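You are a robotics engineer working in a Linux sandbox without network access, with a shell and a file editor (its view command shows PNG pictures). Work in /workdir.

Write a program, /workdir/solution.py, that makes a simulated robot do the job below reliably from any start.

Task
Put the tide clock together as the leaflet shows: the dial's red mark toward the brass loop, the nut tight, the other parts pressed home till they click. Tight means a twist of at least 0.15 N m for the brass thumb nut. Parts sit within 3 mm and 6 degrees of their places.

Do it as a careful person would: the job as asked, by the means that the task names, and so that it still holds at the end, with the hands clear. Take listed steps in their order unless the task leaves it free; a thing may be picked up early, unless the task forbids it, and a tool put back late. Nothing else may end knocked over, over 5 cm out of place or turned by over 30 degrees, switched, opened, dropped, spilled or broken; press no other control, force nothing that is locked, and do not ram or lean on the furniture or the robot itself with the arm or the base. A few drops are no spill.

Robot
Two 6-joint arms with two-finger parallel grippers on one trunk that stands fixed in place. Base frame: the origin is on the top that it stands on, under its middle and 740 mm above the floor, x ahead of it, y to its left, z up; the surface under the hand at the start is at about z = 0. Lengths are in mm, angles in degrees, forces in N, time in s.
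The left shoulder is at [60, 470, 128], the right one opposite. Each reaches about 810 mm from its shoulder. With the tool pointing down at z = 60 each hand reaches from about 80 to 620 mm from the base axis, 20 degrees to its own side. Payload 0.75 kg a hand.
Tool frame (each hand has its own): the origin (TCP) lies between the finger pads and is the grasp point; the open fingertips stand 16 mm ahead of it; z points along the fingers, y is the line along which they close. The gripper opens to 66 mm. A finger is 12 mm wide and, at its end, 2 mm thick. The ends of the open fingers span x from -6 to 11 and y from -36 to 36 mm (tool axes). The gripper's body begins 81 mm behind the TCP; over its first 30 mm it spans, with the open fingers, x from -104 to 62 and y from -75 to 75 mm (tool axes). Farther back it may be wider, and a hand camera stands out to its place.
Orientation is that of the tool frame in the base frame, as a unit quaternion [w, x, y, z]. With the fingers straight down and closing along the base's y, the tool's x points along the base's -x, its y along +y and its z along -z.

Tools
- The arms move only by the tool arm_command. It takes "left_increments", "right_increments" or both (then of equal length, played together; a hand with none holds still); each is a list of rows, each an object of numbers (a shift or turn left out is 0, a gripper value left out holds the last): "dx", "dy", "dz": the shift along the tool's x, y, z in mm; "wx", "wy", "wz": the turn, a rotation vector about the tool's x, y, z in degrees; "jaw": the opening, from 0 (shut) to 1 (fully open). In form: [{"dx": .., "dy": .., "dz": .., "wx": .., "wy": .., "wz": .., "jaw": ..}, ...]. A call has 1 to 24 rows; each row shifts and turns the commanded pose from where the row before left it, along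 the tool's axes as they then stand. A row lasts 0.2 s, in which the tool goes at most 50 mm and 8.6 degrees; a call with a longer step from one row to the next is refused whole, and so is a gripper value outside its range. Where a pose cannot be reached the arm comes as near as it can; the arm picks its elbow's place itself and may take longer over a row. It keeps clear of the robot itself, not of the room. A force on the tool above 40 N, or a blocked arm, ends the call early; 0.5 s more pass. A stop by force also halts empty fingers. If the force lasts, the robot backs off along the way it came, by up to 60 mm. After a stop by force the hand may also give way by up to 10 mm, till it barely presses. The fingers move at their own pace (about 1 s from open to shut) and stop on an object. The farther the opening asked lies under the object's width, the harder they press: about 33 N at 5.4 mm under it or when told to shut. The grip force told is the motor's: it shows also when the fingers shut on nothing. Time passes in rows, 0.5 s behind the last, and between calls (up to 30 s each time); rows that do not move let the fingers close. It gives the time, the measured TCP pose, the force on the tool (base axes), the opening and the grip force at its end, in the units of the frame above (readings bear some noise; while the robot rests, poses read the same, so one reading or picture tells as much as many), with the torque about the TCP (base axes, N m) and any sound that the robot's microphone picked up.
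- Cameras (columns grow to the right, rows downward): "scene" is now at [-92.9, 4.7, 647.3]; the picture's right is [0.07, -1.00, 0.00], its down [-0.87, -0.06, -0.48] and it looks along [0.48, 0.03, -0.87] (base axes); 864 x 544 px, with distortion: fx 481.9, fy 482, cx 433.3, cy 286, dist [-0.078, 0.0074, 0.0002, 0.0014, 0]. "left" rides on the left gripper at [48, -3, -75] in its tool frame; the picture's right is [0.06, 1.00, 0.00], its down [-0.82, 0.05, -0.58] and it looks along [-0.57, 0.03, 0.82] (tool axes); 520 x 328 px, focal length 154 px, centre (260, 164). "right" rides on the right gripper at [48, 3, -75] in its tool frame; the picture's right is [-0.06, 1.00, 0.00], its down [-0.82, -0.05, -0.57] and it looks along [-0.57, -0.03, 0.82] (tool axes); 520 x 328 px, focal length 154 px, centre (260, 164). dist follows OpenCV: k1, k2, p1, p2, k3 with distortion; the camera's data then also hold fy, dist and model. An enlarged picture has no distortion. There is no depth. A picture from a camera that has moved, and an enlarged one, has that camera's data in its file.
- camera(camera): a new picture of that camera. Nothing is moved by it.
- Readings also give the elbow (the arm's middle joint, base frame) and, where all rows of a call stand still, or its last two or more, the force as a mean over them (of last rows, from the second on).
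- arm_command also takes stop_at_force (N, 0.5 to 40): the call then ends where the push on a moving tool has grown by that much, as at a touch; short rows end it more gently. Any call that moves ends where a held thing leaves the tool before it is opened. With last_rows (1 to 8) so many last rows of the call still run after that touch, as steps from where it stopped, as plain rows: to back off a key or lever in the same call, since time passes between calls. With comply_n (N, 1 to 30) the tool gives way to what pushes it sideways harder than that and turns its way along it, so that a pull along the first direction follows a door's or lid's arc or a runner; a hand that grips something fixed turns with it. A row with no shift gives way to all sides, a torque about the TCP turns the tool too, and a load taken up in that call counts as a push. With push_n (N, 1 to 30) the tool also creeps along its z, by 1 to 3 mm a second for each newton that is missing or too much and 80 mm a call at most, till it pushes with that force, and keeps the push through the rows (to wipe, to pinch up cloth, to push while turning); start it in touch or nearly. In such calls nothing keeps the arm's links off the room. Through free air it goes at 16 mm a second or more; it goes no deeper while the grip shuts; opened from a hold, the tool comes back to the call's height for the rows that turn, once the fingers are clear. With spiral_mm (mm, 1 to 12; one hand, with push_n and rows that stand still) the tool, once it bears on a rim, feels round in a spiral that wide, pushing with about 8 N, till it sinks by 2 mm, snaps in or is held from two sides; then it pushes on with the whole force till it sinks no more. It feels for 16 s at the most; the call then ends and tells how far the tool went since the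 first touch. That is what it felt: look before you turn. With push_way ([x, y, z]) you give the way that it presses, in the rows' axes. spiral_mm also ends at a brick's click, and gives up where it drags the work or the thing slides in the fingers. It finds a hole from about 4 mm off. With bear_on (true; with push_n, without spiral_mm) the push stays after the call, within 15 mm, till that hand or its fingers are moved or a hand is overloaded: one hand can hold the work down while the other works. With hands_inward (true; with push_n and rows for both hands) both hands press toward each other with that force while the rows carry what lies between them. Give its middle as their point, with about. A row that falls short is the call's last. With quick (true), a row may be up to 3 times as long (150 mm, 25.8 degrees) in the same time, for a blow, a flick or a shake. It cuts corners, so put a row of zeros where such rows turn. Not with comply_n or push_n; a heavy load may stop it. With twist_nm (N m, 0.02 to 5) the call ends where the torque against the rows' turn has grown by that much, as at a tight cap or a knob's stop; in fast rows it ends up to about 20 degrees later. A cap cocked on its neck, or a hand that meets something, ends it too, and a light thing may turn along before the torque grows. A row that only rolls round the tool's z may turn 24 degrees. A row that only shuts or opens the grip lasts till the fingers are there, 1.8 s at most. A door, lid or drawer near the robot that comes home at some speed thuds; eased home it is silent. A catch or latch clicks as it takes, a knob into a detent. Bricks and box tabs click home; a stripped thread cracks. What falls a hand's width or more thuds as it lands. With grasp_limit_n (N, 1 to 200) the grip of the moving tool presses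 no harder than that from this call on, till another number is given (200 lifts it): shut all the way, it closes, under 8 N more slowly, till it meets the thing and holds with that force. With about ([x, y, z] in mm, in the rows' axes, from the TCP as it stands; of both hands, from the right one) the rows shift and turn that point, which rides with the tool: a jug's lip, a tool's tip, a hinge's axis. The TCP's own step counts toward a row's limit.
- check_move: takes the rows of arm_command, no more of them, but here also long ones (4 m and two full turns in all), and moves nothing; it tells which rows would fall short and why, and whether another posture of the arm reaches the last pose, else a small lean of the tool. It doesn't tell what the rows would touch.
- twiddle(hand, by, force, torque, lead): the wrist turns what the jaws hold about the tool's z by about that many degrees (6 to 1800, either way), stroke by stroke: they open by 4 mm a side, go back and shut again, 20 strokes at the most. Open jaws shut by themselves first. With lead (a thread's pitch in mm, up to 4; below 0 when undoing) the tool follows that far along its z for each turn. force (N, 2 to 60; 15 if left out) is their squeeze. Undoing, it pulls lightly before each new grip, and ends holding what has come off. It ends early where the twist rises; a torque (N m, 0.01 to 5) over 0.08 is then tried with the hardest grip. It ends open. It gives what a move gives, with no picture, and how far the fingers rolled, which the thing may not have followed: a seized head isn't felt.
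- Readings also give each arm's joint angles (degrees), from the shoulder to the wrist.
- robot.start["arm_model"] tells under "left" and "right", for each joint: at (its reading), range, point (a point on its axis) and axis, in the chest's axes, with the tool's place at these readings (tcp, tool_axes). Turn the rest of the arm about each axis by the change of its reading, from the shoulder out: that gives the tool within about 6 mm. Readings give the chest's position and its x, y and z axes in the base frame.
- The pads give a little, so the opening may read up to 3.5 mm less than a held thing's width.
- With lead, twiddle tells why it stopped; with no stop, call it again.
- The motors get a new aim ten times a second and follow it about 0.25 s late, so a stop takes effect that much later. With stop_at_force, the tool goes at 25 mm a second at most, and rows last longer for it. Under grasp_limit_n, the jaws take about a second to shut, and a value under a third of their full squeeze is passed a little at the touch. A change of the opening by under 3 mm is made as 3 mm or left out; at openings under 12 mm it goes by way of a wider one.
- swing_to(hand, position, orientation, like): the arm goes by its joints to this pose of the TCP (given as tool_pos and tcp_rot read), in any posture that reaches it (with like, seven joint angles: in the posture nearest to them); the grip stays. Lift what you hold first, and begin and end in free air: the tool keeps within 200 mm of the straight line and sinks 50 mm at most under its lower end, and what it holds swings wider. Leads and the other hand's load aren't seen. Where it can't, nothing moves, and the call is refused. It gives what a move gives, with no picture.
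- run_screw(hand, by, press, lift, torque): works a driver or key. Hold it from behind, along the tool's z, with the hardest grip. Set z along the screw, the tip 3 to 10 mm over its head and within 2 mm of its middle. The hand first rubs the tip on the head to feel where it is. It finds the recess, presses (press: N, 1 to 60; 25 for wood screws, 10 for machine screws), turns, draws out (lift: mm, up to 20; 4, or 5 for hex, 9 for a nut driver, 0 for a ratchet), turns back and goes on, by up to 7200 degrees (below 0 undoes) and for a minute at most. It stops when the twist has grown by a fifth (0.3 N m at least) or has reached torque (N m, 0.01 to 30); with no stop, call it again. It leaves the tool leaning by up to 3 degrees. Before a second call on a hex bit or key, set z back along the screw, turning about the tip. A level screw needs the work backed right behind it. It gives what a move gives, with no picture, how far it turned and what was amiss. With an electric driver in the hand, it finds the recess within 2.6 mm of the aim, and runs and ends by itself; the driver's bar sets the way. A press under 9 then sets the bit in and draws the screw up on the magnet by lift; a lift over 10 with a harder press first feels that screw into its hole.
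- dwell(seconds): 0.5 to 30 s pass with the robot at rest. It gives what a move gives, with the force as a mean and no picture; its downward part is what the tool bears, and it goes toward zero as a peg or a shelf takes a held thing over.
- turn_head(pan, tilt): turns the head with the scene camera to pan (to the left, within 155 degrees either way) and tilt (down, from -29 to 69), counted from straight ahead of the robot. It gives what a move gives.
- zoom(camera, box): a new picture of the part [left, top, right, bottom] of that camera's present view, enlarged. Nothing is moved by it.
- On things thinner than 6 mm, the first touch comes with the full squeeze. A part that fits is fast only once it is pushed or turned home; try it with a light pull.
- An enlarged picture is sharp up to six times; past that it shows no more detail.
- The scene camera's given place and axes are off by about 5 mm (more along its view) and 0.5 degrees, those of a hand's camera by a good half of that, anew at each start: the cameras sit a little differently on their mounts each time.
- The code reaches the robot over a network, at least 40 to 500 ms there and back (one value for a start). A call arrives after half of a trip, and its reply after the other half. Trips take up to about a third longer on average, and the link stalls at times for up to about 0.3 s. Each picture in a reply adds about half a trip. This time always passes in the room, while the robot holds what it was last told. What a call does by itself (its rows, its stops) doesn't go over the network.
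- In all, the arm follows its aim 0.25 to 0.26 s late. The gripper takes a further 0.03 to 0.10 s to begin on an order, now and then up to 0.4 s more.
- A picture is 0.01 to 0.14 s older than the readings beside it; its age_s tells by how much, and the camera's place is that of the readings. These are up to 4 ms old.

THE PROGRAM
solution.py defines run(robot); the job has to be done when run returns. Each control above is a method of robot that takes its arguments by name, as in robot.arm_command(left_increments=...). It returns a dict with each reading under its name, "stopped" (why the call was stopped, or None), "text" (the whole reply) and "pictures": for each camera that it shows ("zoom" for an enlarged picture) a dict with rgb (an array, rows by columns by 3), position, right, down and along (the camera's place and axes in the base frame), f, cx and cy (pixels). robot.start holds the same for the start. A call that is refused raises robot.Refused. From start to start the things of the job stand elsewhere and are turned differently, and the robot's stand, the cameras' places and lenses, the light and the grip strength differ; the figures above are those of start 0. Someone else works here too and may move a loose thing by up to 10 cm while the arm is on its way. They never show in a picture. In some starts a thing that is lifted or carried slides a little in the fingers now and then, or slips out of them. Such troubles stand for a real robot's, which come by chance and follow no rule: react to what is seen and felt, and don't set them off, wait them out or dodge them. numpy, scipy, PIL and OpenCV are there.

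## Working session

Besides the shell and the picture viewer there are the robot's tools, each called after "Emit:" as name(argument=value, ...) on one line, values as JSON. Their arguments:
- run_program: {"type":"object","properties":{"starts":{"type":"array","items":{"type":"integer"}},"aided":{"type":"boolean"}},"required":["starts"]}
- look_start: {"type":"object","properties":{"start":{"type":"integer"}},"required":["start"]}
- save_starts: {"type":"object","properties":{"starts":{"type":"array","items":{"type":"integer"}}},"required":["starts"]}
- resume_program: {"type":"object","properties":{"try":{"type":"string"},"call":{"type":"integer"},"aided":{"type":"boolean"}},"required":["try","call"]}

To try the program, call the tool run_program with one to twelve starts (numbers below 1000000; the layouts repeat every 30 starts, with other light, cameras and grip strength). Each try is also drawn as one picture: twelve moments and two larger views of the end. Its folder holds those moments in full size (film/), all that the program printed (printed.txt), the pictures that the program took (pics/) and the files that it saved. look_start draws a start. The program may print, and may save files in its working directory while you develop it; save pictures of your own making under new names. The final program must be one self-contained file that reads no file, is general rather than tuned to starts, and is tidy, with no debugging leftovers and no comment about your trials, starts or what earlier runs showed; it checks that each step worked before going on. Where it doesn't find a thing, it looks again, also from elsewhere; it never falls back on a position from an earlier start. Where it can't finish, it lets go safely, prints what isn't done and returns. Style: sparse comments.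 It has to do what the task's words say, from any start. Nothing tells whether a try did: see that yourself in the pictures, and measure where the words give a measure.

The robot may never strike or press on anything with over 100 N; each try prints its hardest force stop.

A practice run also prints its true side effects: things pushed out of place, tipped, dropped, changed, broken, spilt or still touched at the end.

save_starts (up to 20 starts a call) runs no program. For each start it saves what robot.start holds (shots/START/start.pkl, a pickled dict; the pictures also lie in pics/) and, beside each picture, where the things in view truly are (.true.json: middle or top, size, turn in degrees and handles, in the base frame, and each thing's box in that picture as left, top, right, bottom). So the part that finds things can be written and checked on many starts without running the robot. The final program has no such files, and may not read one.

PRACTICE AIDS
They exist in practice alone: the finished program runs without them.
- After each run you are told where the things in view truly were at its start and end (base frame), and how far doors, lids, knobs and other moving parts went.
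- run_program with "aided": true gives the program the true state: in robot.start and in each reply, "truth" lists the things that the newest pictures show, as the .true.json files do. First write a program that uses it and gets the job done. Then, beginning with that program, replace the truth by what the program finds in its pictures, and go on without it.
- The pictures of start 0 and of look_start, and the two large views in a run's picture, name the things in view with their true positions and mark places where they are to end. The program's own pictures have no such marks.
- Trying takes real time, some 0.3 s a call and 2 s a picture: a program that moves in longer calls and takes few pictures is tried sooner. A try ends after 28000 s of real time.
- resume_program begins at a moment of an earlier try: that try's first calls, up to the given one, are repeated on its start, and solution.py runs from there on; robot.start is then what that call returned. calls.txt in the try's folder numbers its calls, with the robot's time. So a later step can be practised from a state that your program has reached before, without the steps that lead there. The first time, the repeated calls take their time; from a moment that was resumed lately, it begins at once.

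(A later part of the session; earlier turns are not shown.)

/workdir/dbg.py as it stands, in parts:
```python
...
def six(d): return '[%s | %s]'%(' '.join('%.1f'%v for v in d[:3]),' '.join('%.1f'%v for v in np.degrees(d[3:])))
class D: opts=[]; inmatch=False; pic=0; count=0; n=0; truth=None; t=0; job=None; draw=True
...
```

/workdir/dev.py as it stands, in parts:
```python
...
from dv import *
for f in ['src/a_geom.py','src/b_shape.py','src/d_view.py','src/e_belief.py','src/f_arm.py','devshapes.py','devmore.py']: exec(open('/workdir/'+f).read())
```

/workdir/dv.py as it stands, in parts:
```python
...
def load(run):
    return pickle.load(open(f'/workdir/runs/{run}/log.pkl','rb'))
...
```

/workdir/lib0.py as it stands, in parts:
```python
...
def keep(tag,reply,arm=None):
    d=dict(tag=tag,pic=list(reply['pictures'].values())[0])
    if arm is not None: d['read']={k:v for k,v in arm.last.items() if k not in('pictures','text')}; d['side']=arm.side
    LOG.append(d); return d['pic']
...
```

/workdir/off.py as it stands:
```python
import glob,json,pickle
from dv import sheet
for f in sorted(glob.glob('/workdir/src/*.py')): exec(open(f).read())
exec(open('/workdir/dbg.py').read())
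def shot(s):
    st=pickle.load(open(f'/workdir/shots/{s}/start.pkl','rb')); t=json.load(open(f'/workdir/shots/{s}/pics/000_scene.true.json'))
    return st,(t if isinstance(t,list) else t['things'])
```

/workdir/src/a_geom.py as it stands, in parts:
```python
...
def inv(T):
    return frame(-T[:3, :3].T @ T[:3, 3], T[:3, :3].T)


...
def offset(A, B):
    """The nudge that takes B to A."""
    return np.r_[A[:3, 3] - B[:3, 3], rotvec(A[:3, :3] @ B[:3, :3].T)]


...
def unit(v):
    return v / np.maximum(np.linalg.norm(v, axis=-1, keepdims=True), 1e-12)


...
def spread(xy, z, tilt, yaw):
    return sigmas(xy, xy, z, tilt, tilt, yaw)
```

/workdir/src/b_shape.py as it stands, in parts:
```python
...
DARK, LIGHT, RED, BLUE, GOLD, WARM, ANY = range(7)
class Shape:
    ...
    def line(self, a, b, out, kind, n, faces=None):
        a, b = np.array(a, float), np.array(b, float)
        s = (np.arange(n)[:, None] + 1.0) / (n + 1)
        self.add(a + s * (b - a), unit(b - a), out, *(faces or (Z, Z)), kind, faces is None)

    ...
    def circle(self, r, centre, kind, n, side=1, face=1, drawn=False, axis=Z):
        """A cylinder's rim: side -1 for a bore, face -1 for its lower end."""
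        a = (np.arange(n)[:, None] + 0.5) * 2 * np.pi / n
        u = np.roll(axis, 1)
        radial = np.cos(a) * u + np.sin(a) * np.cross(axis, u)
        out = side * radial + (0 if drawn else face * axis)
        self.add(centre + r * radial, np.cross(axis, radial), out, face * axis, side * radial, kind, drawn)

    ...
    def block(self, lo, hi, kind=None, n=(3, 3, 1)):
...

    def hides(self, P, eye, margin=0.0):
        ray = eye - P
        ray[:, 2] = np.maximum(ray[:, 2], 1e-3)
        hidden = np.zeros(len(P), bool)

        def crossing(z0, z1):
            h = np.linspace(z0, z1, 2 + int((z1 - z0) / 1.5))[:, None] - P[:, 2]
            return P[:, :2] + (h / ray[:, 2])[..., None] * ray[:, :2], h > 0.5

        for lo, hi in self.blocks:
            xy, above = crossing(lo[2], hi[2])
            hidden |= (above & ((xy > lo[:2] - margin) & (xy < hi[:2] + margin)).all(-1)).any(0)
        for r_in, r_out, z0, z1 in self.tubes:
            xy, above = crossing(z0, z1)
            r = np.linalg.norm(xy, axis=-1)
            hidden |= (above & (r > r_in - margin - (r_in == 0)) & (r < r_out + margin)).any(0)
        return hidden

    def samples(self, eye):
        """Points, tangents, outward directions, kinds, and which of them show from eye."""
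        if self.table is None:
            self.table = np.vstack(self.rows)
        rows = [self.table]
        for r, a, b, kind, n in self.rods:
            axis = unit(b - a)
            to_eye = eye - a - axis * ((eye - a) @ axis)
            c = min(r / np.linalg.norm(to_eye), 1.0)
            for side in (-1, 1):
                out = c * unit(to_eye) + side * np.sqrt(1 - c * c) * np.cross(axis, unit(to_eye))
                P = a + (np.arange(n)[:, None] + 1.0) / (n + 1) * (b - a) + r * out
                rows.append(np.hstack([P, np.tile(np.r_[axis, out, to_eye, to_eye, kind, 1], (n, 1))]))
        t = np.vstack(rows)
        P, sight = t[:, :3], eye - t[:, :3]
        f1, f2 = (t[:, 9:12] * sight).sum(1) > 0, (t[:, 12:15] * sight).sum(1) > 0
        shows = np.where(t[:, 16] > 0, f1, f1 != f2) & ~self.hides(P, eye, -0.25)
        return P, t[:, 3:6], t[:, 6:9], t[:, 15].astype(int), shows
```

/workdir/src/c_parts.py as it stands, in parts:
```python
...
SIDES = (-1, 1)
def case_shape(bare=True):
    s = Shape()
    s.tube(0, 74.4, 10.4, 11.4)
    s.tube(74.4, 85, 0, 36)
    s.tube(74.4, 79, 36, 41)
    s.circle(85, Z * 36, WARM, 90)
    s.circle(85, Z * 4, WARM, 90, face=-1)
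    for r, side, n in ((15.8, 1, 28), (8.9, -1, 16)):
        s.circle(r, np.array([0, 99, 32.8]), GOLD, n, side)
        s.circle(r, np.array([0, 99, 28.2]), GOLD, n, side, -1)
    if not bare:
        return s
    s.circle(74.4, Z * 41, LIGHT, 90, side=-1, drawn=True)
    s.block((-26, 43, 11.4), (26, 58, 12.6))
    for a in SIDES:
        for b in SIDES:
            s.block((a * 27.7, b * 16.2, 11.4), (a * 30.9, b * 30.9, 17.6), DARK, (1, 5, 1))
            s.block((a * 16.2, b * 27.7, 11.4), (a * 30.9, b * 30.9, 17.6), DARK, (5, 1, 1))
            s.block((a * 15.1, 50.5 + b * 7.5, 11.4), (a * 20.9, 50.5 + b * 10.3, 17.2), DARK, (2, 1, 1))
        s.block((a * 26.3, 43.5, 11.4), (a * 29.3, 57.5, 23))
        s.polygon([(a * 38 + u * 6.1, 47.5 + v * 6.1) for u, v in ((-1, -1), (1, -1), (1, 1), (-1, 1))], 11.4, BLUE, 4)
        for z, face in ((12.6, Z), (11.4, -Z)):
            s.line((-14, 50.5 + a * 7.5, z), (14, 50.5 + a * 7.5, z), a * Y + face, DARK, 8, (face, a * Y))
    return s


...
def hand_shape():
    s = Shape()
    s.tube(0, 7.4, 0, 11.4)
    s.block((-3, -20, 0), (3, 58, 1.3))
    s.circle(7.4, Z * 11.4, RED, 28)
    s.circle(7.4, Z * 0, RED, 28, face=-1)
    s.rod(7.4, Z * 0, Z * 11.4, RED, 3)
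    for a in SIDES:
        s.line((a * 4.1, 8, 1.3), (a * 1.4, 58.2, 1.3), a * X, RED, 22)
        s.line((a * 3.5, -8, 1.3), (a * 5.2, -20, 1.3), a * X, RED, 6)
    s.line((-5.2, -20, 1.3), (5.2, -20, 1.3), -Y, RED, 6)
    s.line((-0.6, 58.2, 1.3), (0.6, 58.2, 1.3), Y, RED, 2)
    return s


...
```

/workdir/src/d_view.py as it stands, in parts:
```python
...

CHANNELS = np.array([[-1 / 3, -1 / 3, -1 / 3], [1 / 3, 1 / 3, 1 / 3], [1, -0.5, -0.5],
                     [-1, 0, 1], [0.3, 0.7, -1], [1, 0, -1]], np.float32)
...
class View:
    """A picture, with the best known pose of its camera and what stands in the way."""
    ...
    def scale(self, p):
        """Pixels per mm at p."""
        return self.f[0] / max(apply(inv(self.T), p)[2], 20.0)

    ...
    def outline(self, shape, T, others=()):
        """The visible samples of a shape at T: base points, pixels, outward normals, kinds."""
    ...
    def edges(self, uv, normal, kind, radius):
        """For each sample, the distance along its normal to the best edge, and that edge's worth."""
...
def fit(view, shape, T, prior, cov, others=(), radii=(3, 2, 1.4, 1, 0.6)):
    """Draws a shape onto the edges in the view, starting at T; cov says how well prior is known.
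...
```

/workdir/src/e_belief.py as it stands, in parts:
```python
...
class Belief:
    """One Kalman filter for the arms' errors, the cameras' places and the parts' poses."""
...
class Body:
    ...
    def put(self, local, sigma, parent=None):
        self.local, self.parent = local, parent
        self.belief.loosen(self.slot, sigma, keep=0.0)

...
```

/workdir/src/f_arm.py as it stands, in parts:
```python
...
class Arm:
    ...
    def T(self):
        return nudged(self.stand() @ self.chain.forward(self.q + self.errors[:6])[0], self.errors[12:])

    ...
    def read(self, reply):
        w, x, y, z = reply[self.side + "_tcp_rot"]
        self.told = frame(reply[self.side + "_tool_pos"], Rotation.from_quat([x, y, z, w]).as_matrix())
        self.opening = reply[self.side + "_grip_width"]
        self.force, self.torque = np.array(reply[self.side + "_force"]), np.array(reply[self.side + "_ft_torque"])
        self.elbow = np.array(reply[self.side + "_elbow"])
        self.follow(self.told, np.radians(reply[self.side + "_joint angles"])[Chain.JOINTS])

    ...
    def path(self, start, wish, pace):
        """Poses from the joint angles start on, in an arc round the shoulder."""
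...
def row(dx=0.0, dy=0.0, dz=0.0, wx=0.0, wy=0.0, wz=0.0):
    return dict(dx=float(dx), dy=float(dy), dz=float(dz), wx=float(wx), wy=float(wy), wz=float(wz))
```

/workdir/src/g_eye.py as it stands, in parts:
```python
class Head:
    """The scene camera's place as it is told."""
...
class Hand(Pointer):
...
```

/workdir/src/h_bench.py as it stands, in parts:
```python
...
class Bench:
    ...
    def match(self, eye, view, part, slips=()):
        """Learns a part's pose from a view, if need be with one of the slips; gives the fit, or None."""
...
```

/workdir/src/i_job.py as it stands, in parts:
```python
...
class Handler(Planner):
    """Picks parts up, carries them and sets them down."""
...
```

View /workdir/v/a.png

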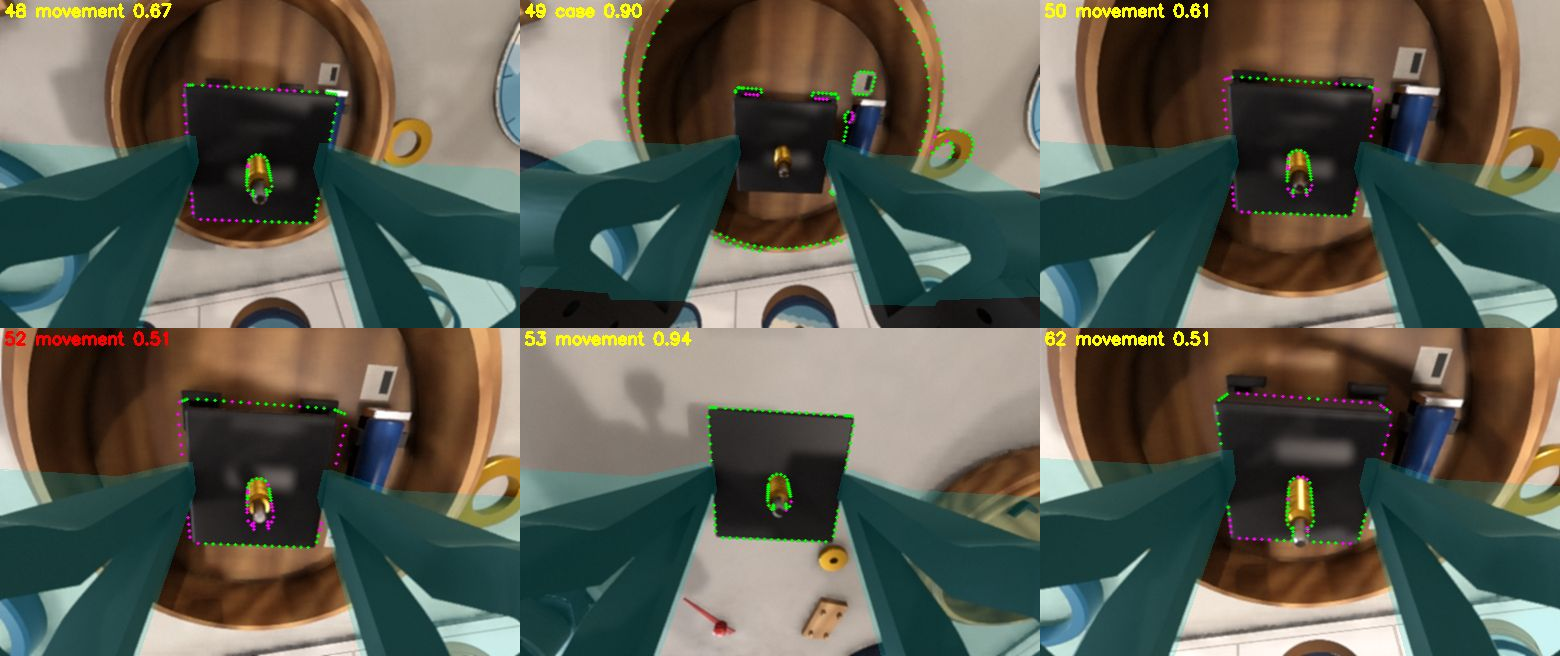

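```bash
cd /workdir && ls runs/031_start9/pics | head -8; ls runs/031_start9/pics | wc -l; cat runs/031_start9/pics/$(ls runs/031_start9/pics | grep zoom.json | head -1) | head -c 600; python3 - <<'E'
import pickle
R=pickle.load(open('/workdir/runs/031_start9/rec.pkl','rb')); print(len(R)); print([ (r['call'],r['part']) for r in R[:12]])
E
du -sh runs; df -h . | tail -1
```

```text
000_left.json
000_left.png
000_right.json
000_right.png
000_scene.json
000_scene.png
004_zoom.json
004_zoom.png
332
{"position": [209.8, 358.8, 357.1], "right": [-0.0623, 0.998, -0.0097], "down": [0.8169, 0.0566, 0.5741], "along": [0.5734, 0.0278, -0.8188], "f": 563.9, "cx": 264.2, "cy": 157.9, "age_s": 0.024}168
[(8, 'case'), (10, 'dial'), (12, 'rim'), (14, 'movement'), (16, 'cell'), (18, 'hand'), (20, 'nut'), (22, 'case'), (23, 'cell'), (25, 'case'), (27, 'case'), (28, 'case')]
2.7G	runs
/dev/vda        252G  4.4G   77G   6% /
```

```bash
cd /workdir && ls runs/031_start9/pics | sed -n 8,30p | tr '\n' ' '; cat > rep.py <<'E'
"""offline replay of recorded looks"""
exec(open('/workdir/off.py').read())
import os
KIND={k.name:k for k in (Case,Cell,Movement,Dial,Nut,Hand,Rim)}
def pic_of(run,call):
    f=glob.glob(f'{run}/pics/{call:03d}_*.png')[0]; pic=json.load(open(f[:-3]+'json')); pic['rgb']=cv2.imread(f)[...,::-1]; return pic
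def recs(pattern,keep=lambda r:True):
    for run in sorted(glob.glob(pattern)):
        if not os.path.exists(run+'/rec.pkl'): continue
        for r in pickle.load(open(run+'/rec.pkl','rb')):
            if keep(r): r['run']=run; yield r
def shape_of(name,closed): return case_shape(False) if name=='case' and closed else KIND[name].shape
def view_of(r):
    v=View(pic_of(r['run'],r['call']),r['camT']); v.mask=cv2.imdecode(r['mask'],0); return v
def others_of(r): return [(shape_of(n,r['closed']),T) for n,T in r['others']]
def draw(view,shape,T,others=(),text=''):
    im=view.rgb.astype(np.uint8).copy(); im[view.mask>0]=im[view.mask>0]*.8+[0,40,40]
    P,uv,n,k=view.outline(shape,T,others)
    if len(P):
        d,w=view.edges(uv,n,k,max(2,0.6*view.scale(T[:3,3])))
        for p,dd,ww in zip(uv,d,w): cv2.circle(im,(int(round(p[0]*16)),int(round(p[1]*16))),18,(0,255,0) if ww>.15 and abs(dd)<1.5 else (255,0,255),-1,cv2.LINE_AA,4)
    cv2.putText(im,text,(4,16),0,.55,(255,255,0),2); return im
def montage(ims,cols=4,w=390,path='v/a.png'):
    ims=[cv2.resize(i,(w,int(w*328/520)),interpolation=cv2.INTER_AREA) for i in ims]; ims+=[ims[0]*0]*(-len(ims)%cols)
    cv2.imwrite(path,np.vstack([np.hstack(ims[i:i+cols]) for i in range(0,len(ims),cols)])[...,::-1])
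E
cat > t1.py <<'E'
exec(open('rep.py').read())
import collections
S=collections.defaultdict(list)
for r in recs('runs/031_*',lambda r:r['truth'] and r['truth'][0]['tilt']<30):
    S[r['part'],r['eye']=='scene',r['holder'] is not None,r['closed'] and r['part']=='case'].append((r['support'],r['good']))
for k,v in sorted(S.items()):
    v=np.array(v); print(k,len(v),'bad',int((v[:,1]==0).sum()),np.percentile(v[:,0],[0,10,50]))
E
python3 t1.py
```

```text
004_zoom.png 005_zoom.json 005_zoom.png 007_scene.json 007_scene.png 008_zoom.json 008_zoom.png 009_zoom.json 009_zoom.png 010_zoom.json 010_zoom.png 011_zoom.json 011_zoom.png 013_zoom.json 013_zoom.png 014_zoom.json 014_zoom.png 015_zoom.json 015_zoom.png 016_zoom.json 016_zoom.png 017_zoom.json 017_zoom.png ('case', False, False, False) 87 bad 3 [0.81 0.87 0.92]
('case', False, False, True) 162 bad 39 [0.   0.53 0.91]
('case', True, False, False) 86 bad 0 [0.82 0.88 0.93]
('case', True, False, True) 65 bad 2 [0.83 0.85 0.91]
('cell', False, False, False) 26 bad 0 [0.72 0.77 0.87]
('cell', False, True, False) 26 bad 0 [0.78 0.81 0.9 ]
('cell', True, False, False) 18 bad 0 [0.89 0.9  0.93]
('dial', False, False, False) 183 bad 3 [0.43 0.71 0.9 ]
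('dial', False, True, False) 32 bad 0 [0.9  0.91 0.95]
('dial', True, False, False) 82 bad 0 [0.95 0.99 1.  ]
('dial', True, True, False) 24 bad 1 [0.97 0.97 1.  ]
('hand', False, False, False) 25 bad 0 [0.54 0.68 0.95]
('hand', False, True, False) 30 bad 0 [0.67 0.71 0.82]
('hand', True, False, False) 16 bad 0 [0.88 0.93 0.96]
('movement', False, False, False) 38 bad 8 [0.17 0.31 0.78]
('movement', False, True, False) 30 bad 1 [0.51 0.6  0.73]
('movement', True, False, False) 36 bad 8 [0.41 0.52 0.82]
('nut', False, False, False) 68 bad 0 [0.64 0.72 0.8 ]
('nut', False, True, False) 24 bad 0 [0.83 0.89 0.93]
('nut', True, False, False) 16 bad 0 [0.77 0.78 0.92]
('rim', False, False, False) 60 bad 0 [0.68 0.72 0.93]
('rim', False, True, False) 21 bad 0 [0.7  0.73 0.82]
('rim', True, False, False) 15 bad 0 [0.98 0.99 0.99]
('rim', True, True, False) 21 bad 0 [0.77 0.86 0.96]
```

```bash
cd /workdir && python3 - <<'E'
s=open('rep.py').read()
s=s.replace("""    f=glob.glob(f'{run}/pics/{call:03d}_*.png')[0];""","""    f=glob.glob(f'{run}/pics/{call+1:03d}_*.png')
    if not f: return None
    f=f[0];""")
s=s.replace("if keep(r): r['run']=run; yield r","if keep(r) and glob.glob(f\"{run}/pics/{r['call']+1:03d}_*.png\"): r['run']=run; yield r")
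open('rep.py','w').write(s)
E
cat > t2.py <<'E'
exec(open('rep.py').read())
import collections,sys
R=list(recs('runs/031_*',lambda r:r['part'] in('movement','case') and r['truth'] and r['truth'][0]['tilt']<30 and not r['closed']))
V=[view_of(r) for r in R]; base=CHANNELS.copy()
for ch in ([-1/3]*3,[-.7,-.3,.2],[-1.1,-.3,.5],[-1.3,-.2,.8],[-1.3,0,.8]):
    CHANNELS[0]=ch; S=collections.defaultdict(list)
    for r,v in zip(R,V):
        f=fit(v,shape_of(r['part'],r['closed']),r['T'],r['T'],r['cov'],others_of(r))
        S[r['part'],r['eye']=='scene',r['holder'] is not None].append(f.support)
    print(np.array(ch),*[(k[0][:3],'scene' if k[1] else 'held' if k[2] else 'hand',np.percentile(v,[0,10,50])) for k,v in sorted(S.items())],sep='\n   ')
E
python3 t2.py
```

```text
Traceback (most recent call last):
  File "/workdir/t2.py", line 8, in <module>
    f=fit(v,shape_of(r['part'],r['closed']),r['T'],r['T'],r['cov'],others_of(r))
  File "<string>", line 148, in fit
  File "<string>", line 62, in outline
  File "<string>", line 45, in free
IndexError: index 543 is out of bounds for axis 0 with size 328
```

```bash
cd /workdir && head -24 runs/031_start9/calls.txt | tr '\n' ';'; echo; ls runs/031_start9/pics | grep png | head -30 | tr '\n' ' '; echo;  ls runs/031_start9/pics | grep png | tail -3;  tail -3 runs/031_start9/calls.txt;  head -24 runs/031_start9/printed.txt | cut -c1-80
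```

```text
1 2.6 s arm_command;2 6.1 s arm_command;3 6.5 s zoom;4 7.1 s zoom;5 8.8 s turn_head;6 9.3 s camera;7 10.0 s zoom;8 13.0 s zoom;9 14.1 s zoom;10 16.1 s zoom;11 17.0 s zoom;12 17.6 s zoom;13 18.4 s zoom;14 19.2 s zoom;15 20.0 s zoom;16 21.0 s zoom;17 21.8 s zoom;18 23.1 s zoom;19 23.9 s zoom;20 24.6 s zoom;21 25.3 s camera;22 26.0 s zoom;23 26.7 s zoom;24 30.2 s arm_command;
000_left.png 000_right.png 000_scene.png 004_zoom.png 005_zoom.png 007_scene.png 008_zoom.png 009_zoom.png 010_zoom.png 011_zoom.png 013_zoom.png 014_zoom.png 015_zoom.png 016_zoom.png 017_zoom.png 018_zoom.png 019_zoom.png 021_zoom.png 022_zoom.png 023_zoom.png 024_scene.png 025_zoom.png 026_zoom.png 028_zoom.png 032_zoom.png 033_zoom.png 034_zoom.png 038_scene.png 039_scene.png 040_zoom.png 
625_zoom.png
627_scene.png
628_zoom.png
577 917.9 s arm_command
578 918.3 s camera
579 919.0 s zoom
  ## survey scene  case call 6 t 9
    look 1 scene case sup 0.94 mark 0.97 n 394 chi 1 [2.9 0.7 -2.9 | -0.1 0.2 0.
    look 2 scene case sup 0.93 mark 1.00 n 394 chi 0 [-0.0 -0.0 -2.9 | -0.1 0.2 
  ## survey scene  dial call 8 t 9
    look 3 scene dial sup 1.00 mark 1.00 n 226 chi 1 [-0.4 0.1 -0.1 | -0.0 0.0 2
    look 4 scene dial sup 1.00 mark 1.00 n 226 chi 0 [0.0 -0.0 -0.1 | -0.0 -0.0 
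  ## survey scene  rim call 10 t 9
    look 5 scene rim sup 0.99 mark 0.99 n 180 chi 0 [-0.1 0.5 0.1 | 0.0 0.0 0.0]
    look 6 scene rim sup 0.99 mark 0.99 n 180 chi 0 [-0.0 -0.0 0.1 | 0.0 0.0 -0.
  ## survey scene  movement call 12 t 9
    look 7 scene movement sup 0.93 mark 0.75 n 106 chi 3 [0.3 0.1 0.1 | -0.0 0.0
    look 8 scene movement sup 0.94 mark 0.79 n 106 chi 3 [0.0 0.0 0.1 | -0.0 0.0
  ## survey scene  cell call 14 t 9
    look 9 scene cell sup 0.94 mark 0.85 n 82 chi 1 [0.5 -0.2 0.1 | -0.0 0.0 1.2
    look 10 scene cell sup 0.91 mark 0.77 n 82 chi 1 [0.0 0.0 0.1 | -0.0 0.0 -0.
  ## survey scene  hand call 16 t 9
    look 11 scene hand sup 0.99 mark 0.99 n 93 chi 2 [-0.0 -0.3 0.1 | -0.0 0.0 -
    look 12 scene hand sup 1.00 mark 1.00 n 93 chi 2 [-0.0 0.0 0.1 | -0.0 0.0 -0
  ## survey scene  nut call 18 t 9
    look 13 scene nut sup 0.88 mark 0.88 n 104 chi 3 [0.4 0.1 0.1 | 0.0 0.0 -0.0
    look 14 scene nut sup 0.92 mark 0.92 n 104 chi 2 [0.0 -0.1 0.1 | 0.0 0.0 -0.
===== cell
CHECKPOINT cell call 20
  ## locate case call 21 t 9
```

```bash
cd /workdir && python3 - <<'E'
s=open('rep.py').read()
a=s.index("def pic_of"); b=s.index("def recs")
s=s[:a]+'''import functools
@functools.cache
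def pic_files(run):
    calls=[int(l.split()[0]) for l in open(run+'/calls.txt') if l.split()[-1] in('zoom','camera')]
    files=sorted((f for f in glob.glob(run+'/pics/*.png') if not os.path.basename(f).startswith('000')),key=lambda f:int(os.path.basename(f).split('_')[0]))
    return dict(zip(calls,files))
def pic_of(run,call):
    f=pic_files(run)[call]; pic=json.load(open(f[:-3]+'json')); pic['rgb']=cv2.imread(f)[...,::-1]; return pic
'''+s[b:]
s=s.replace("""glob.glob(f"{run}/pics/{r['call']+1:03d}_*.png")""","r['call'] in pic_files(run)")
open('rep.py','w').write(s)
E
python3 t2.py
```

```text
[-0.33 -0.33 -0.33]
   ('cas', 'hand', array([0.09, 0.86, 0.91]))
   ('cas', 'scene', array([0.82, 0.88, 0.93]))
   ('mov', 'hand', array([0.17, 0.31, 0.78]))
   ('mov', 'held', array([0.47, 0.55, 0.73]))
   ('mov', 'scene', array([0.41, 0.52, 0.82]))
[-0.7 -0.3  0.2]
   ('cas', 'hand', array([0.08, 0.87, 0.92]))
   ('cas', 'scene', array([0.82, 0.88, 0.94]))
   ('mov', 'hand', array([0.17, 0.31, 0.78]))
   ('mov', 'held', array([0.41, 0.58, 0.75]))
   ('mov', 'scene', array([0.41, 0.52, 0.81]))
[-1.1 -0.3  0.5]
   ('cas', 'hand', array([0.1 , 0.88, 0.93]))
   ('cas', 'scene', array([0.82, 0.88, 0.94]))
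   ('mov', 'hand', array([0.17, 0.31, 0.79]))
   ('mov', 'held', array([0.47, 0.58, 0.78]))
   ('mov', 'scene', array([0.41, 0.53, 0.83]))
[-1.3 -0.2  0.8]
   ('cas', 'hand', array([0.1 , 0.88, 0.93]))
   ('cas', 'scene', array([0.82, 0.88, 0.94]))
   ('mov', 'hand', array([0.17, 0.31, 0.8 ]))
   ('mov', 'held', array([0.29, 0.57, 0.8 ]))
   ('mov', 'scene', array([0.41, 0.53, 0.81]))
[-1.3  0.   0.8]
   ('cas', 'hand', array([0.1 , 0.89, 0.93]))
   ('cas', 'scene', array([0.82, 0.88, 0.94]))
   ('mov', 'hand', array([0.17, 0.31, 0.8 ]))
   ('mov', 'held', array([0.25, 0.64, 0.79]))
   ('mov', 'scene', array([0.41, 0.53, 0.78]))
```

```bash
cd /workdir && cat > t3.py <<'E'
exec(open('rep.py').read())
R=list(recs('runs/031_*',lambda r:r['part'] in('movement',) and r['truth'] and r['truth'][0]['tilt']<30 and not r['closed']))
CHANNELS[0]=[-1.1,-.3,.5]; out=[]
for r in R:
    v=view_of(r); sh=shape_of(r['part'],r['closed']); f=fit(v,sh,r['T'],r['T'],r['cov'],others_of(r))
    if len(f.met)>20: out.append((f.support,draw(v,sh,f.T,others_of(r),'%s %d %.2f n%d'%(r['run'][-3:],r['n'],f.support,len(f.met)))))
out.sort(key=lambda o:o[0]); print(len(out)); montage([o[1] for o in out[:36:3]],3,520)
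E
python3 t3.py
```

```text
88
```

View /workdir/v/a.png

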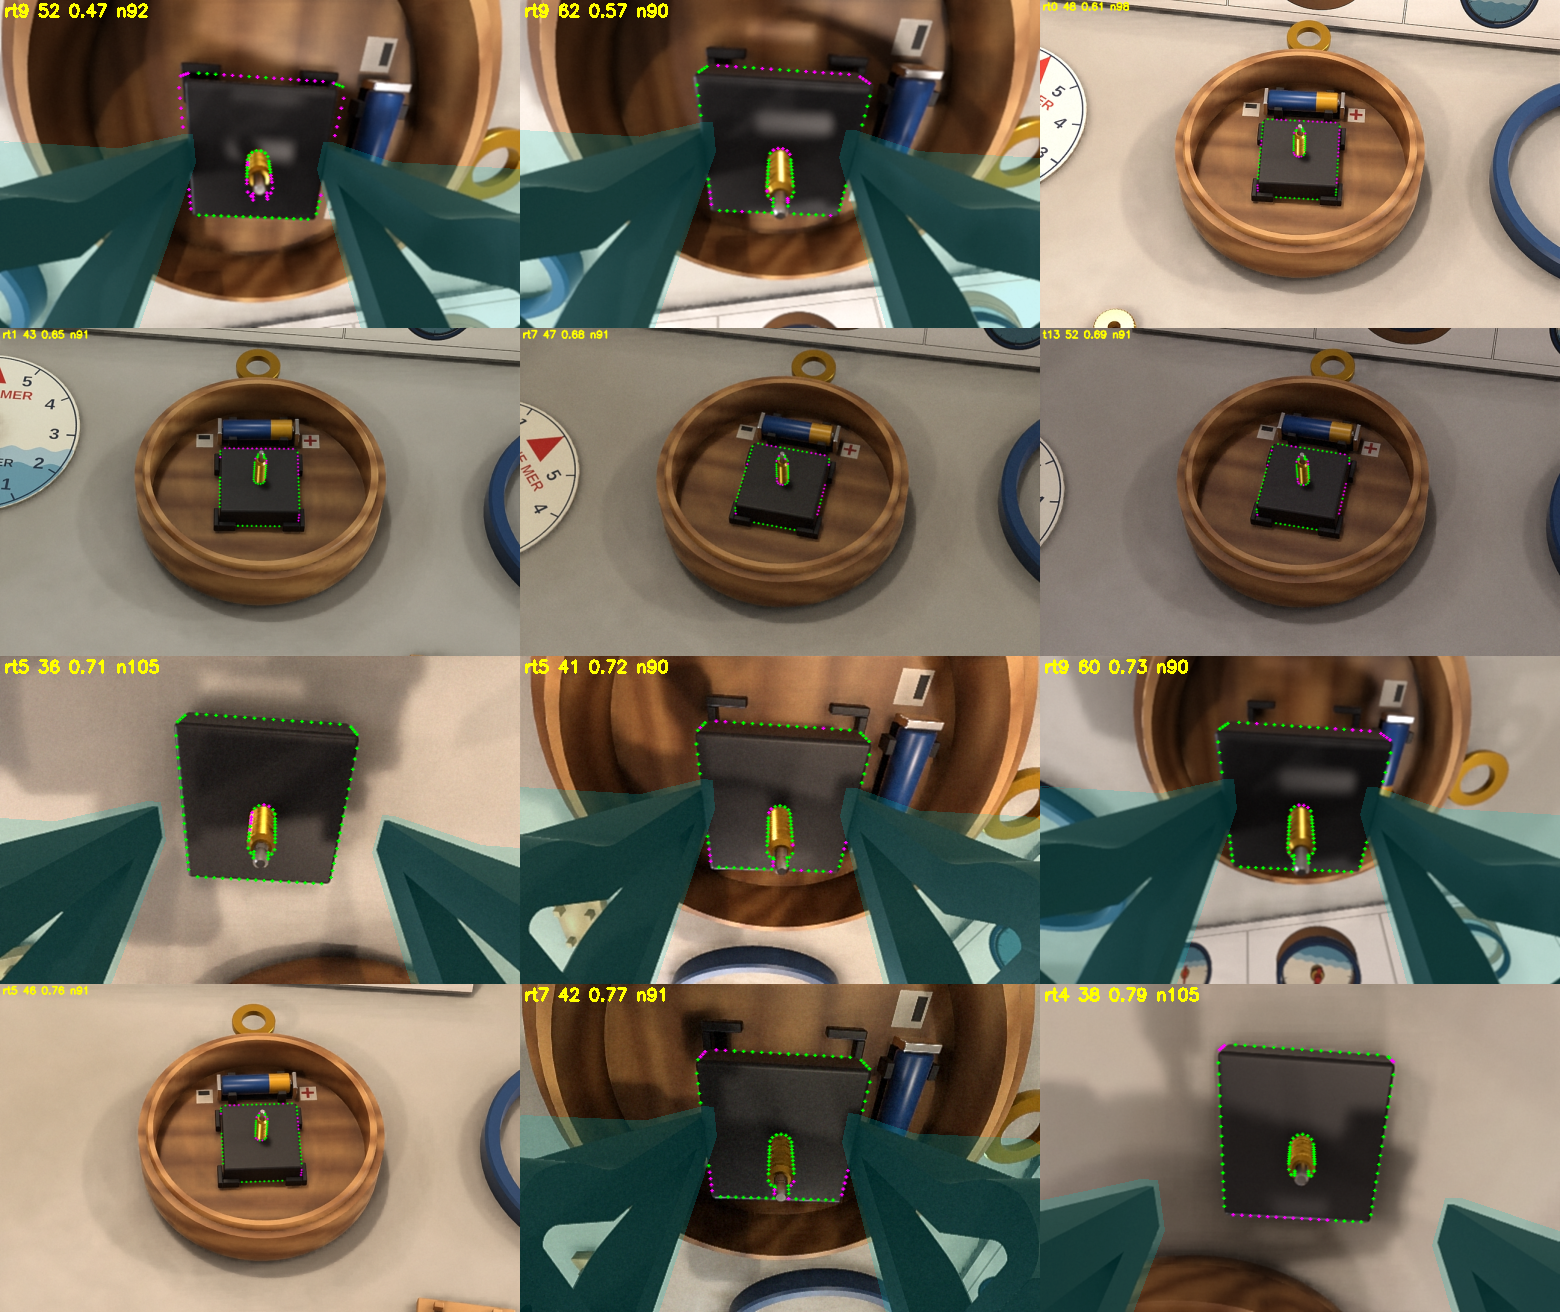

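```bash
cd /workdir && cat >> rep.py <<'E'
class Fake(Bench):
    def __init__(self,r):
        self.belief=b=Belief(); self.part=p=KIND[r['part']](b); p.shape=shape_of(r['part'],r['closed']); p.known=True
        H=r['holder'] if r['holder'] is not None else np.eye(4)
        p.put(inv(H)@r['T'],np.zeros(6),Head(b,H)); Rr=np.kron(np.eye(2),H[:3,:3]); b.P=Rr.T@r['cov']@Rr
        self.eye=Head(b,r['camT']); self.eye.arm=None if r['eye']=='scene' else type('A',(),dict(T=r['tool'])); self.eye.name=r['eye']; self.o=others_of(r); self.parts=[p]
        self.dial=type('D',(),dict(fast=r['closed']))
    def others(self,part): return self.o
D.draw=False
def rematch(r,slips=None):
    F=Fake(r); v=view_of(r); D.truth=r['truth']; D.count=r['n']-1
    got=F.match(F.eye,v,F.part,(Handler.SLIPS if r['slips'] else ()) if slips is None else slips)
    return F,v,got
E
cat > t4.py <<'E'
exec(open('rep.py').read())
R=list(recs('runs/031_start9',lambda r:r['n'] in(50,52,62)))
for ch in ([-1/3]*3,[-1.1,-.3,.5]):
  CHANNELS[0]=ch; ims=[]
  for r in R:
    F,v,got=rematch(r)
    for f in D.opts: print('       ',six(f.off),'sup %.2f merit %.1f'%(f.support,f.merit))
    ims+=[draw(v,F.part.shape,f.T,F.o) for f in D.opts[:2]+D.opts[-1:]]
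montage(ims,3,520)
E
python3 t4.py
```

```text
    look 50 left movement sup 0.61 mark 0.68 n 92 chi 2 [-2.5 0.6 -1.3 | 1.2 4.5 -0.4] at [368.7 140.9  24.4] -16.3 slip6  TRUE [369. 137.  19.] -106.0 1
        [-2.5 0.7 -0.8 | 1.1 3.5 -0.2] sup 0.57 merit 1.5
        [-0.3 0.1 -4.7 | 0.1 -0.4 -0.0] sup 0.49 merit 13.1
        [-3.7 1.1 0.9 | 1.2 -0.9 0.5] sup 0.49 merit 6.5
        [-2.5 0.7 -0.8 | 1.1 3.4 -0.1] sup 0.57 merit 2.7
        [-2.9 0.8 0.8 | 3.5 12.5 -0.2] sup 0.42 merit 5.8
        [-2.5 0.7 -0.8 | 1.1 3.5 -0.2] sup 0.57 merit 1.2
        [-2.5 0.6 -1.3 | 1.2 4.5 -0.4] sup 0.61 merit 19.0
    look 52 left movement sup 0.51 mark 0.54 n 92 chi 1 [-0.9 0.0 1.4 | -0.1 1.3 -0.2] at [368.6 142.3  21.7] -16.4 slip6 BAD TRUE [369. 138.  13.] -106.0 6
        [-0.3 -0.1 0.3 | 0.2 0.7 0.1] sup 0.47 merit 9.5
        [-0.4 -0.0 0.5 | 0.2 0.9 0.1] sup 0.50 merit 10.8
        [-0.3 -0.0 0.4 | 0.3 0.8 0.2] sup 0.49 merit 9.5
        [-0.4 0.1 0.5 | 0.5 0.9 0.3] sup 0.49 merit 11.0
        [-0.4 0.0 0.5 | 0.5 1.2 0.3] sup 0.48 merit 11.0
        [-0.4 0.1 0.5 | 0.5 0.9 0.5] sup 0.48 merit 11.0
        [-0.9 0.0 1.4 | -0.1 1.3 -0.2] sup 0.51 merit 13.8
    look 62 left movement sup 0.51 mark 0.71 n 90 chi 1 [0.0 0.1 0.1 | 0.1 0.1 -0.4] at [370.6 140.4  26.4] -16.6   TRUE [368. 137.  26.] -106.0 0
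        [0.0 0.1 0.1 | 0.1 0.1 -0.4] sup 0.51 merit 13.1
        [-0.0 0.1 0.3 | 0.1 0.1 -0.4] sup 0.50 merit 13.5
        [-2.5 1.0 -0.2 | 0.8 -0.5 0.4] sup 0.41 merit 6.1
        [0.0 0.1 0.1 | 0.1 0.1 -0.4] sup 0.51 merit 13.0
        [0.0 0.1 0.2 | 0.1 0.2 -0.4] sup 0.51 merit 13.4
        [0.0 0.1 0.2 | 0.1 0.2 -0.5] sup 0.51 merit 13.8
        [-0.0 0.2 0.3 | 0.2 0.2 -0.5] sup 0.50 merit 14.3
    look 50 left movement sup 0.66 mark 0.61 n 94 chi 3 [-0.3 0.1 -4.7 | 0.1 -0.4 0.0] at [370.9 140.5  21. ] -15.9 slip1  TRUE [369. 137.  19.] -106.0 1
        [-2.3 0.7 -1.0 | 1.0 3.1 -0.0] sup 0.58 merit 1.4
        [-0.3 0.1 -4.7 | 0.1 -0.4 0.0] sup 0.66 merit 26.5
        [-3.8 1.1 0.9 | 1.2 -0.9 0.5] sup 0.50 merit 7.1
        [-2.4 0.7 -0.9 | 1.1 3.1 0.0] sup 0.59 merit 2.9
        [-2.5 0.8 -0.9 | 1.6 5.9 -0.1] sup 0.51 merit 6.1
        [-2.3 0.7 -0.9 | 1.1 3.2 0.1] sup 0.57 merit 1.7
        [-0.2 0.1 -5.0 | 0.2 -0.3 0.0] sup 0.69 merit 26.1
    look 52 left movement sup 0.58 mark 0.36 n 86 chi 3 [1.0 -0.3 -1.0 | -2.2 -9.6 0.6] at [370.5 142.   19.2] -15.6 slip6  TRUE [369. 138.  13.] -106.0 6
        [-0.3 -0.1 0.3 | 0.1 0.7 0.1] sup 0.47 merit 8.7
        [-0.4 0.0 0.6 | 0.3 0.9 0.2] sup 0.49 merit 10.3
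        [-0.3 -0.0 0.4 | 0.2 0.7 0.1] sup 0.48 merit 9.2
        [-0.3 -0.0 0.4 | 0.2 0.8 0.1] sup 0.48 merit 9.6
        [1.0 -0.3 -1.0 | -2.2 -9.2 0.5] sup 0.55 merit 14.5
        [-0.4 0.1 0.5 | 0.5 1.0 0.4] sup 0.48 merit 11.0
        [1.0 -0.3 -1.0 | -2.2 -9.6 0.6] sup 0.58 merit 19.8
    look 62 left movement sup 0.57 mark 0.54 n 90 chi 0 [0.1 0.1 -0.0 | -0.2 -0.4 -0.1] at [370.7 140.3  26.2] -16.3   TRUE [368. 137.  26.] -106.0 0
        [0.1 0.1 -0.0 | -0.2 -0.4 -0.1] sup 0.57 merit 16.9
        [0.0 0.1 0.0 | -0.2 -0.3 -0.1] sup 0.59 merit 18.0
        [0.0 0.1 -0.0 | -0.2 -0.4 -0.1] sup 0.56 merit 17.2
        [0.0 0.1 -0.0 | -0.2 -0.3 -0.1] sup 0.61 merit 18.5
        [0.1 0.0 -0.1 | -0.3 -0.7 -0.1] sup 0.61 merit 18.8
        [-0.0 -0.0 0.1 | -0.2 0.1 0.2] sup 0.66 merit 19.9
        [-0.0 -0.0 0.1 | -0.2 0.2 0.3] sup 0.64 merit 20.5
```

View /workdir/v/a.png

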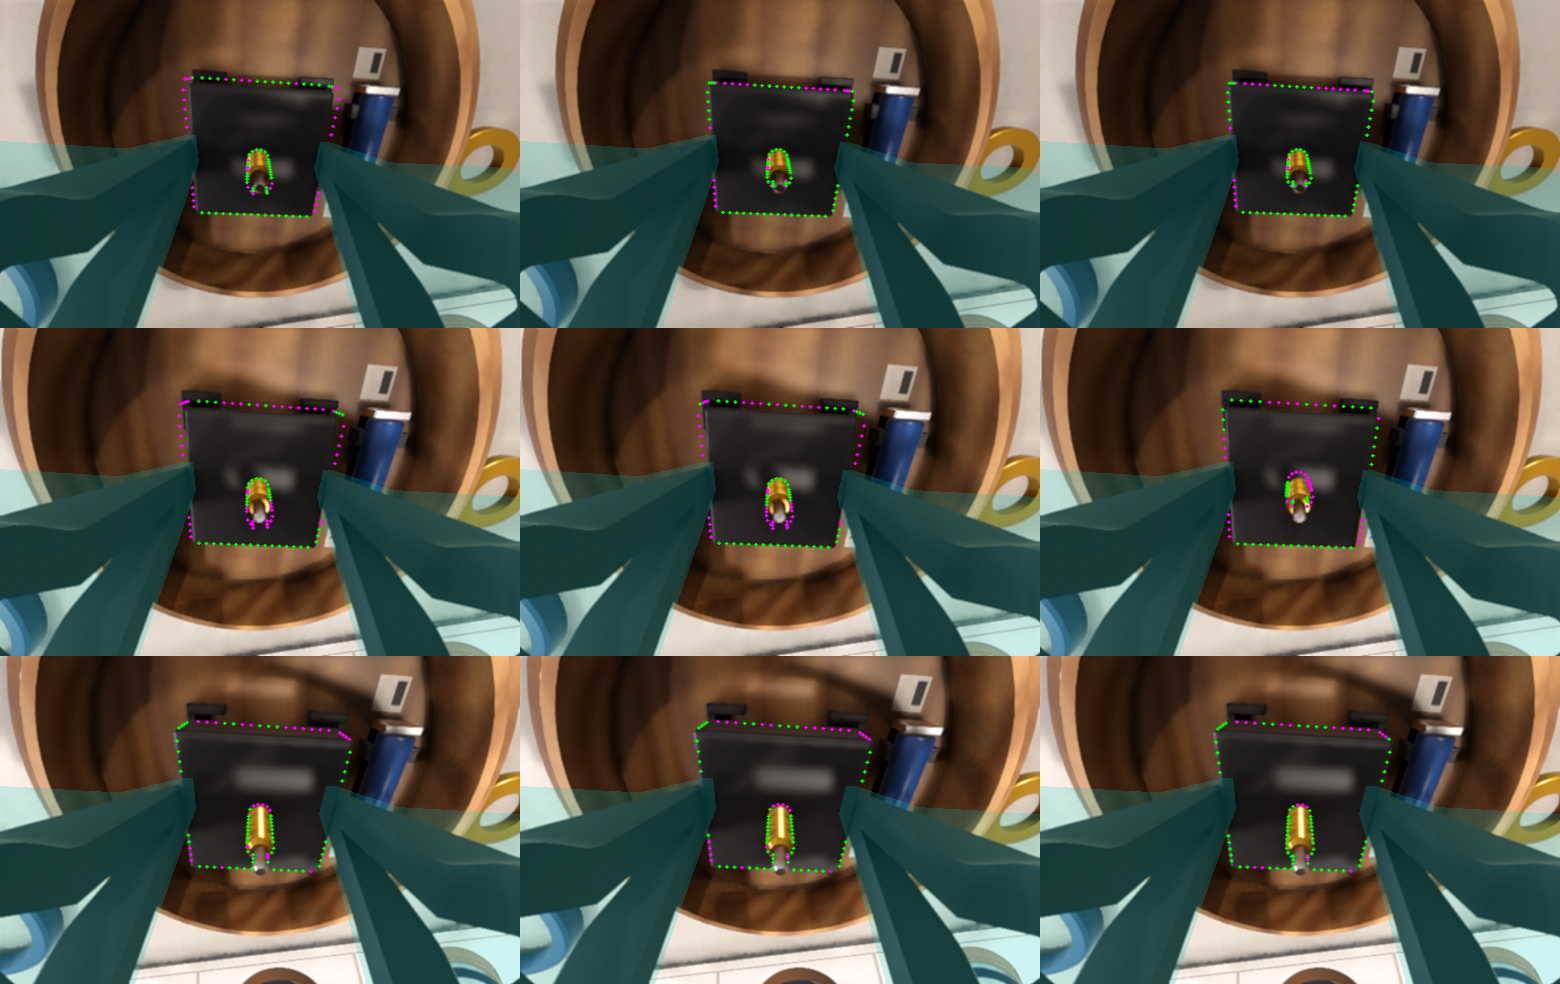

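```bash
cd /workdir && cp -r src old/src_v4
python3 - <<'E'
import re
def sub(path,a,b,n=1):
    s=open(path).read(); assert s.count(a)>=1,(path,a); assert n!=1 or s.count(a)==1,(path,a,s.count(a)); open(path,'w').write(s.replace(a,b))
s=open('src/b_shape.py').read()
a=s.index("    def hides"); b=s.index("    def samples")
s=s[:a]+'''    def hides(self, P, eye, margin=0.0):
        ray, grow = unit(eye - P), np.array([margin, margin, 0])
        ray[ray == 0] = 1e-9
        hidden = np.zeros(len(P), bool)

        def crossing(lo, hi):
            a, b = (lo - grow - P) / ray, (hi + grow - P) / ray
            return np.minimum(a, b).max(1).clip(0.6), np.maximum(a, b).min(1)

        for lo, hi in self.blocks:
            hidden |= np.less(*crossing(lo, hi))
        for r_in, r_out, z0, z1 in self.tubes:
            near, far = crossing((-r_out, -r_out, z0), (r_out, r_out, z1))
            r = np.linalg.norm(P[:, :2] + np.linspace(near, far, 3 + int((z1 - z0) / 1.5))[..., None] * ray[:, :2], axis=-1)
            hidden |= (near < far) & ((r > r_in - margin - (r_in == 0)) & (r < r_out + margin)).any(0)
        return hidden

'''+s[b:]
open('src/b_shape.py','w').write(s)
sub('src/c_parts.py','''    for a in SIDES:
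        s.line((a * 4.1, 8, 1.3), (a * 1.4, 58.2, 1.3), a * X, RED, 22)
        s.line((a * 3.5, -8, 1.3), (a * 5.2, -20, 1.3), a * X, RED, 6)
    s.line((-5.2, -20, 1.3), (5.2, -20, 1.3), -Y, RED, 6)
    s.line((-0.6, 58.2, 1.3), (0.6, 58.2, 1.3), Y, RED, 2)
''','''    edges = [((-5.2, -20), (5.2, -20), -Y, 6), ((-0.6, 58.2), (0.6, 58.2), Y, 2)]
    for a in SIDES:
        edges += [((a * 4.1, 8), (a * 1.4, 58.2), a * X, 22), ((a * 3.5, -8), (a * 5.2, -20), a * X, 6)]
    for (p, q, out, n), (z, face) in product(edges, ((1.3, Z), (0.2, -Z))):
        s.line((*p, z), (*q, z), out + face, RED, n, (face, out))
''')
sub('src/c_parts.py','s.block((-3, -20, 0), (3, 58, 1.3))','s.block((-3, -20, 0.2), (3, 28, 1.3))')
sub('src/d_view.py','[[-1 / 3, -1 / 3, -1 / 3], [1 / 3','[[-1.1, -0.3, 0.5], [1 / 3')
E
cat > t5.py <<'E'
exec(open('rep.py').read())
import collections,sys
S=collections.defaultdict(list)
for r in recs('runs/031_start[1459]',lambda r:r['truth'] and r['truth'][0]['tilt']<30 and r['good']):
    v=view_of(r); f=fit(v,shape_of(r['part'],r['closed']),r['found'],r['T'],r['cov'],others_of(r))
    S[r['part'],'scene' if r['eye']=='scene' else 'hand',r['holder'] is not None].append((r['support'],f.support,np.linalg.norm(offset(f.T,r['found'])[:3])))
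for k,v in sorted(S.items()):
    v=np.array(v); print(k,len(v),np.percentile(v[:,0],[0,10,50]),np.percentile(v[:,1],[0,10,50]),np.percentile(v[:,2],[50,90,100]))
E
python3 t5.py
```

```text
('case', 'hand', False) 110 [0.5  0.87 0.93] [0.5  0.88 0.93] [0.   0.01 0.15]
('case', 'scene', False) 72 [0.83 0.88 0.93] [0.83 0.88 0.93] [0.   0.01 0.02]
('cell', 'hand', False) 12 [0.74 0.75 0.84] [0.73 0.76 0.84] [0.01 0.03 0.11]
('cell', 'hand', True) 12 [0.81 0.82 0.87] [0.61 0.8  0.86] [0.01 0.25 4.47]
('cell', 'scene', False) 9 [0.89 0.89 0.93] [0.89 0.89 0.91] [0.   0.01 0.01]
('dial', 'hand', False) 98 [0.51 0.66 0.9 ] [0.49 0.7  0.91] [0.01 0.05 1.46]
('dial', 'hand', True) 16 [0.91 0.92 0.94] [0.92 0.92 0.95] [0.   0.23 0.33]
('dial', 'scene', False) 38 [0.95 0.99 1.  ] [0.93 0.94 0.99] [0.   0.   0.01]
('dial', 'scene', True) 11 [0.97 0.98 1.  ] [0.97 0.97 1.  ] [0. 0. 0.]
('hand', 'hand', False) 14 [0.54 0.67 0.92] [0.52 0.65 0.93] [0.22 1.01 1.21]
('hand', 'hand', True) 17 [0.67 0.69 0.8 ] [0.57 0.66 0.8 ] [0.2  0.52 0.7 ]
('hand', 'scene', False) 8 [0.94 0.94 0.97] [0.94 0.95 0.97] [0.17 0.19 0.2 ]
('movement', 'hand', False) 18 [0.6  0.62 0.81] [0.65 0.68 0.81] [0.01 0.17 0.62]
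('movement', 'hand', True) 17 [0.51 0.59 0.72] [0.49 0.58 0.74] [0.1  0.27 7.64]
('movement', 'scene', False) 15 [0.6  0.71 0.85] [0.65 0.77 0.87] [0.   0.03 0.04]
('nut', 'hand', False) 34 [0.64 0.72 0.8 ] [0.6  0.73 0.81] [0.01 0.03 0.57]
('nut', 'hand', True) 12 [0.89 0.92 0.93] [0.91 0.92 0.93] [0.01 0.01 0.06]
('nut', 'scene', False) 8 [0.77 0.8  0.93] [0.78 0.8  0.92] [0.01 0.06 0.12]
('rim', 'hand', False) 30 [0.68 0.72 0.89] [0.67 0.72 0.89] [0.01 0.02 0.07]
('rim', 'hand', True) 12 [0.71 0.77 0.87] [0.6  0.62 0.77] [0.12 1.63 2.3 ]
('rim', 'scene', False) 8 [0.98 0.99 0.99] [0.98 0.98 0.99] [0.   0.01 0.01]
('rim', 'scene', True) 12 [0.86 0.87 0.95] [0.86 0.86 0.95] [0.01 0.05 0.07]
```

```bash
cd /workdir && cat > t6.py <<'E'
exec(open('rep.py').read())
ns={}; exec(open('old/src_v4/c_parts.py').read(),globals(),ns); globals().update(SIDES=(-1,1)); old=ns['hand_shape'](); new=Hand.shape
out=[]; ims=[]
for r in recs('runs/031_start[1-9]*',lambda r:r['part']=='hand' and r['eye']!='scene' and r['truth'] and r['good']):
    v=view_of(r); cov=r['cov']+np.diag(spread(1,3,0,1)**2); row=[r['holder'] is not None,r['T'][2,3]]
    for sh in (old,new):
        f=fit(v,sh,r['found'],r['found'],cov,others_of(r)); row+=[f.T[2,3]-r['truth'][0]['foot_top_z'][0],f.support]
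    out.append(row); ims.append(draw(v,new,f.T,others_of(r),'%.1f %.2f'%tuple(row[-2:])))
out=np.array(out,float)
for held in (0,1):
  for lo,hi in ((-5,5),(5,45),(45,200)):
    o=out[(out[:,0]==held)&(out[:,1]>lo)&(out[:,1]<hi)]
    if len(o): print(held,lo,len(o),'mean',o[:,2:].mean(0),'sd',o[:,2:].std(0))
montage([ims[i] for i in np.argsort(out[:,5])[:18:2]],3,520)
E
python3 t6.py
```

```text
0 -5 14 mean [1.43 0.96 0.94 0.96] sd [0.65 0.04 0.64 0.03]
0 45 9 mean [ 0.67  0.73 -0.13  0.72] sd [2.04 0.09 1.53 0.08]
1 5 7 mean [ 0.4   0.95 -0.24  0.95] sd [0.72 0.02 0.74 0.02]
1 45 22 mean [0.66 0.8  0.26 0.79] sd [1.28 0.06 1.32 0.05]
```

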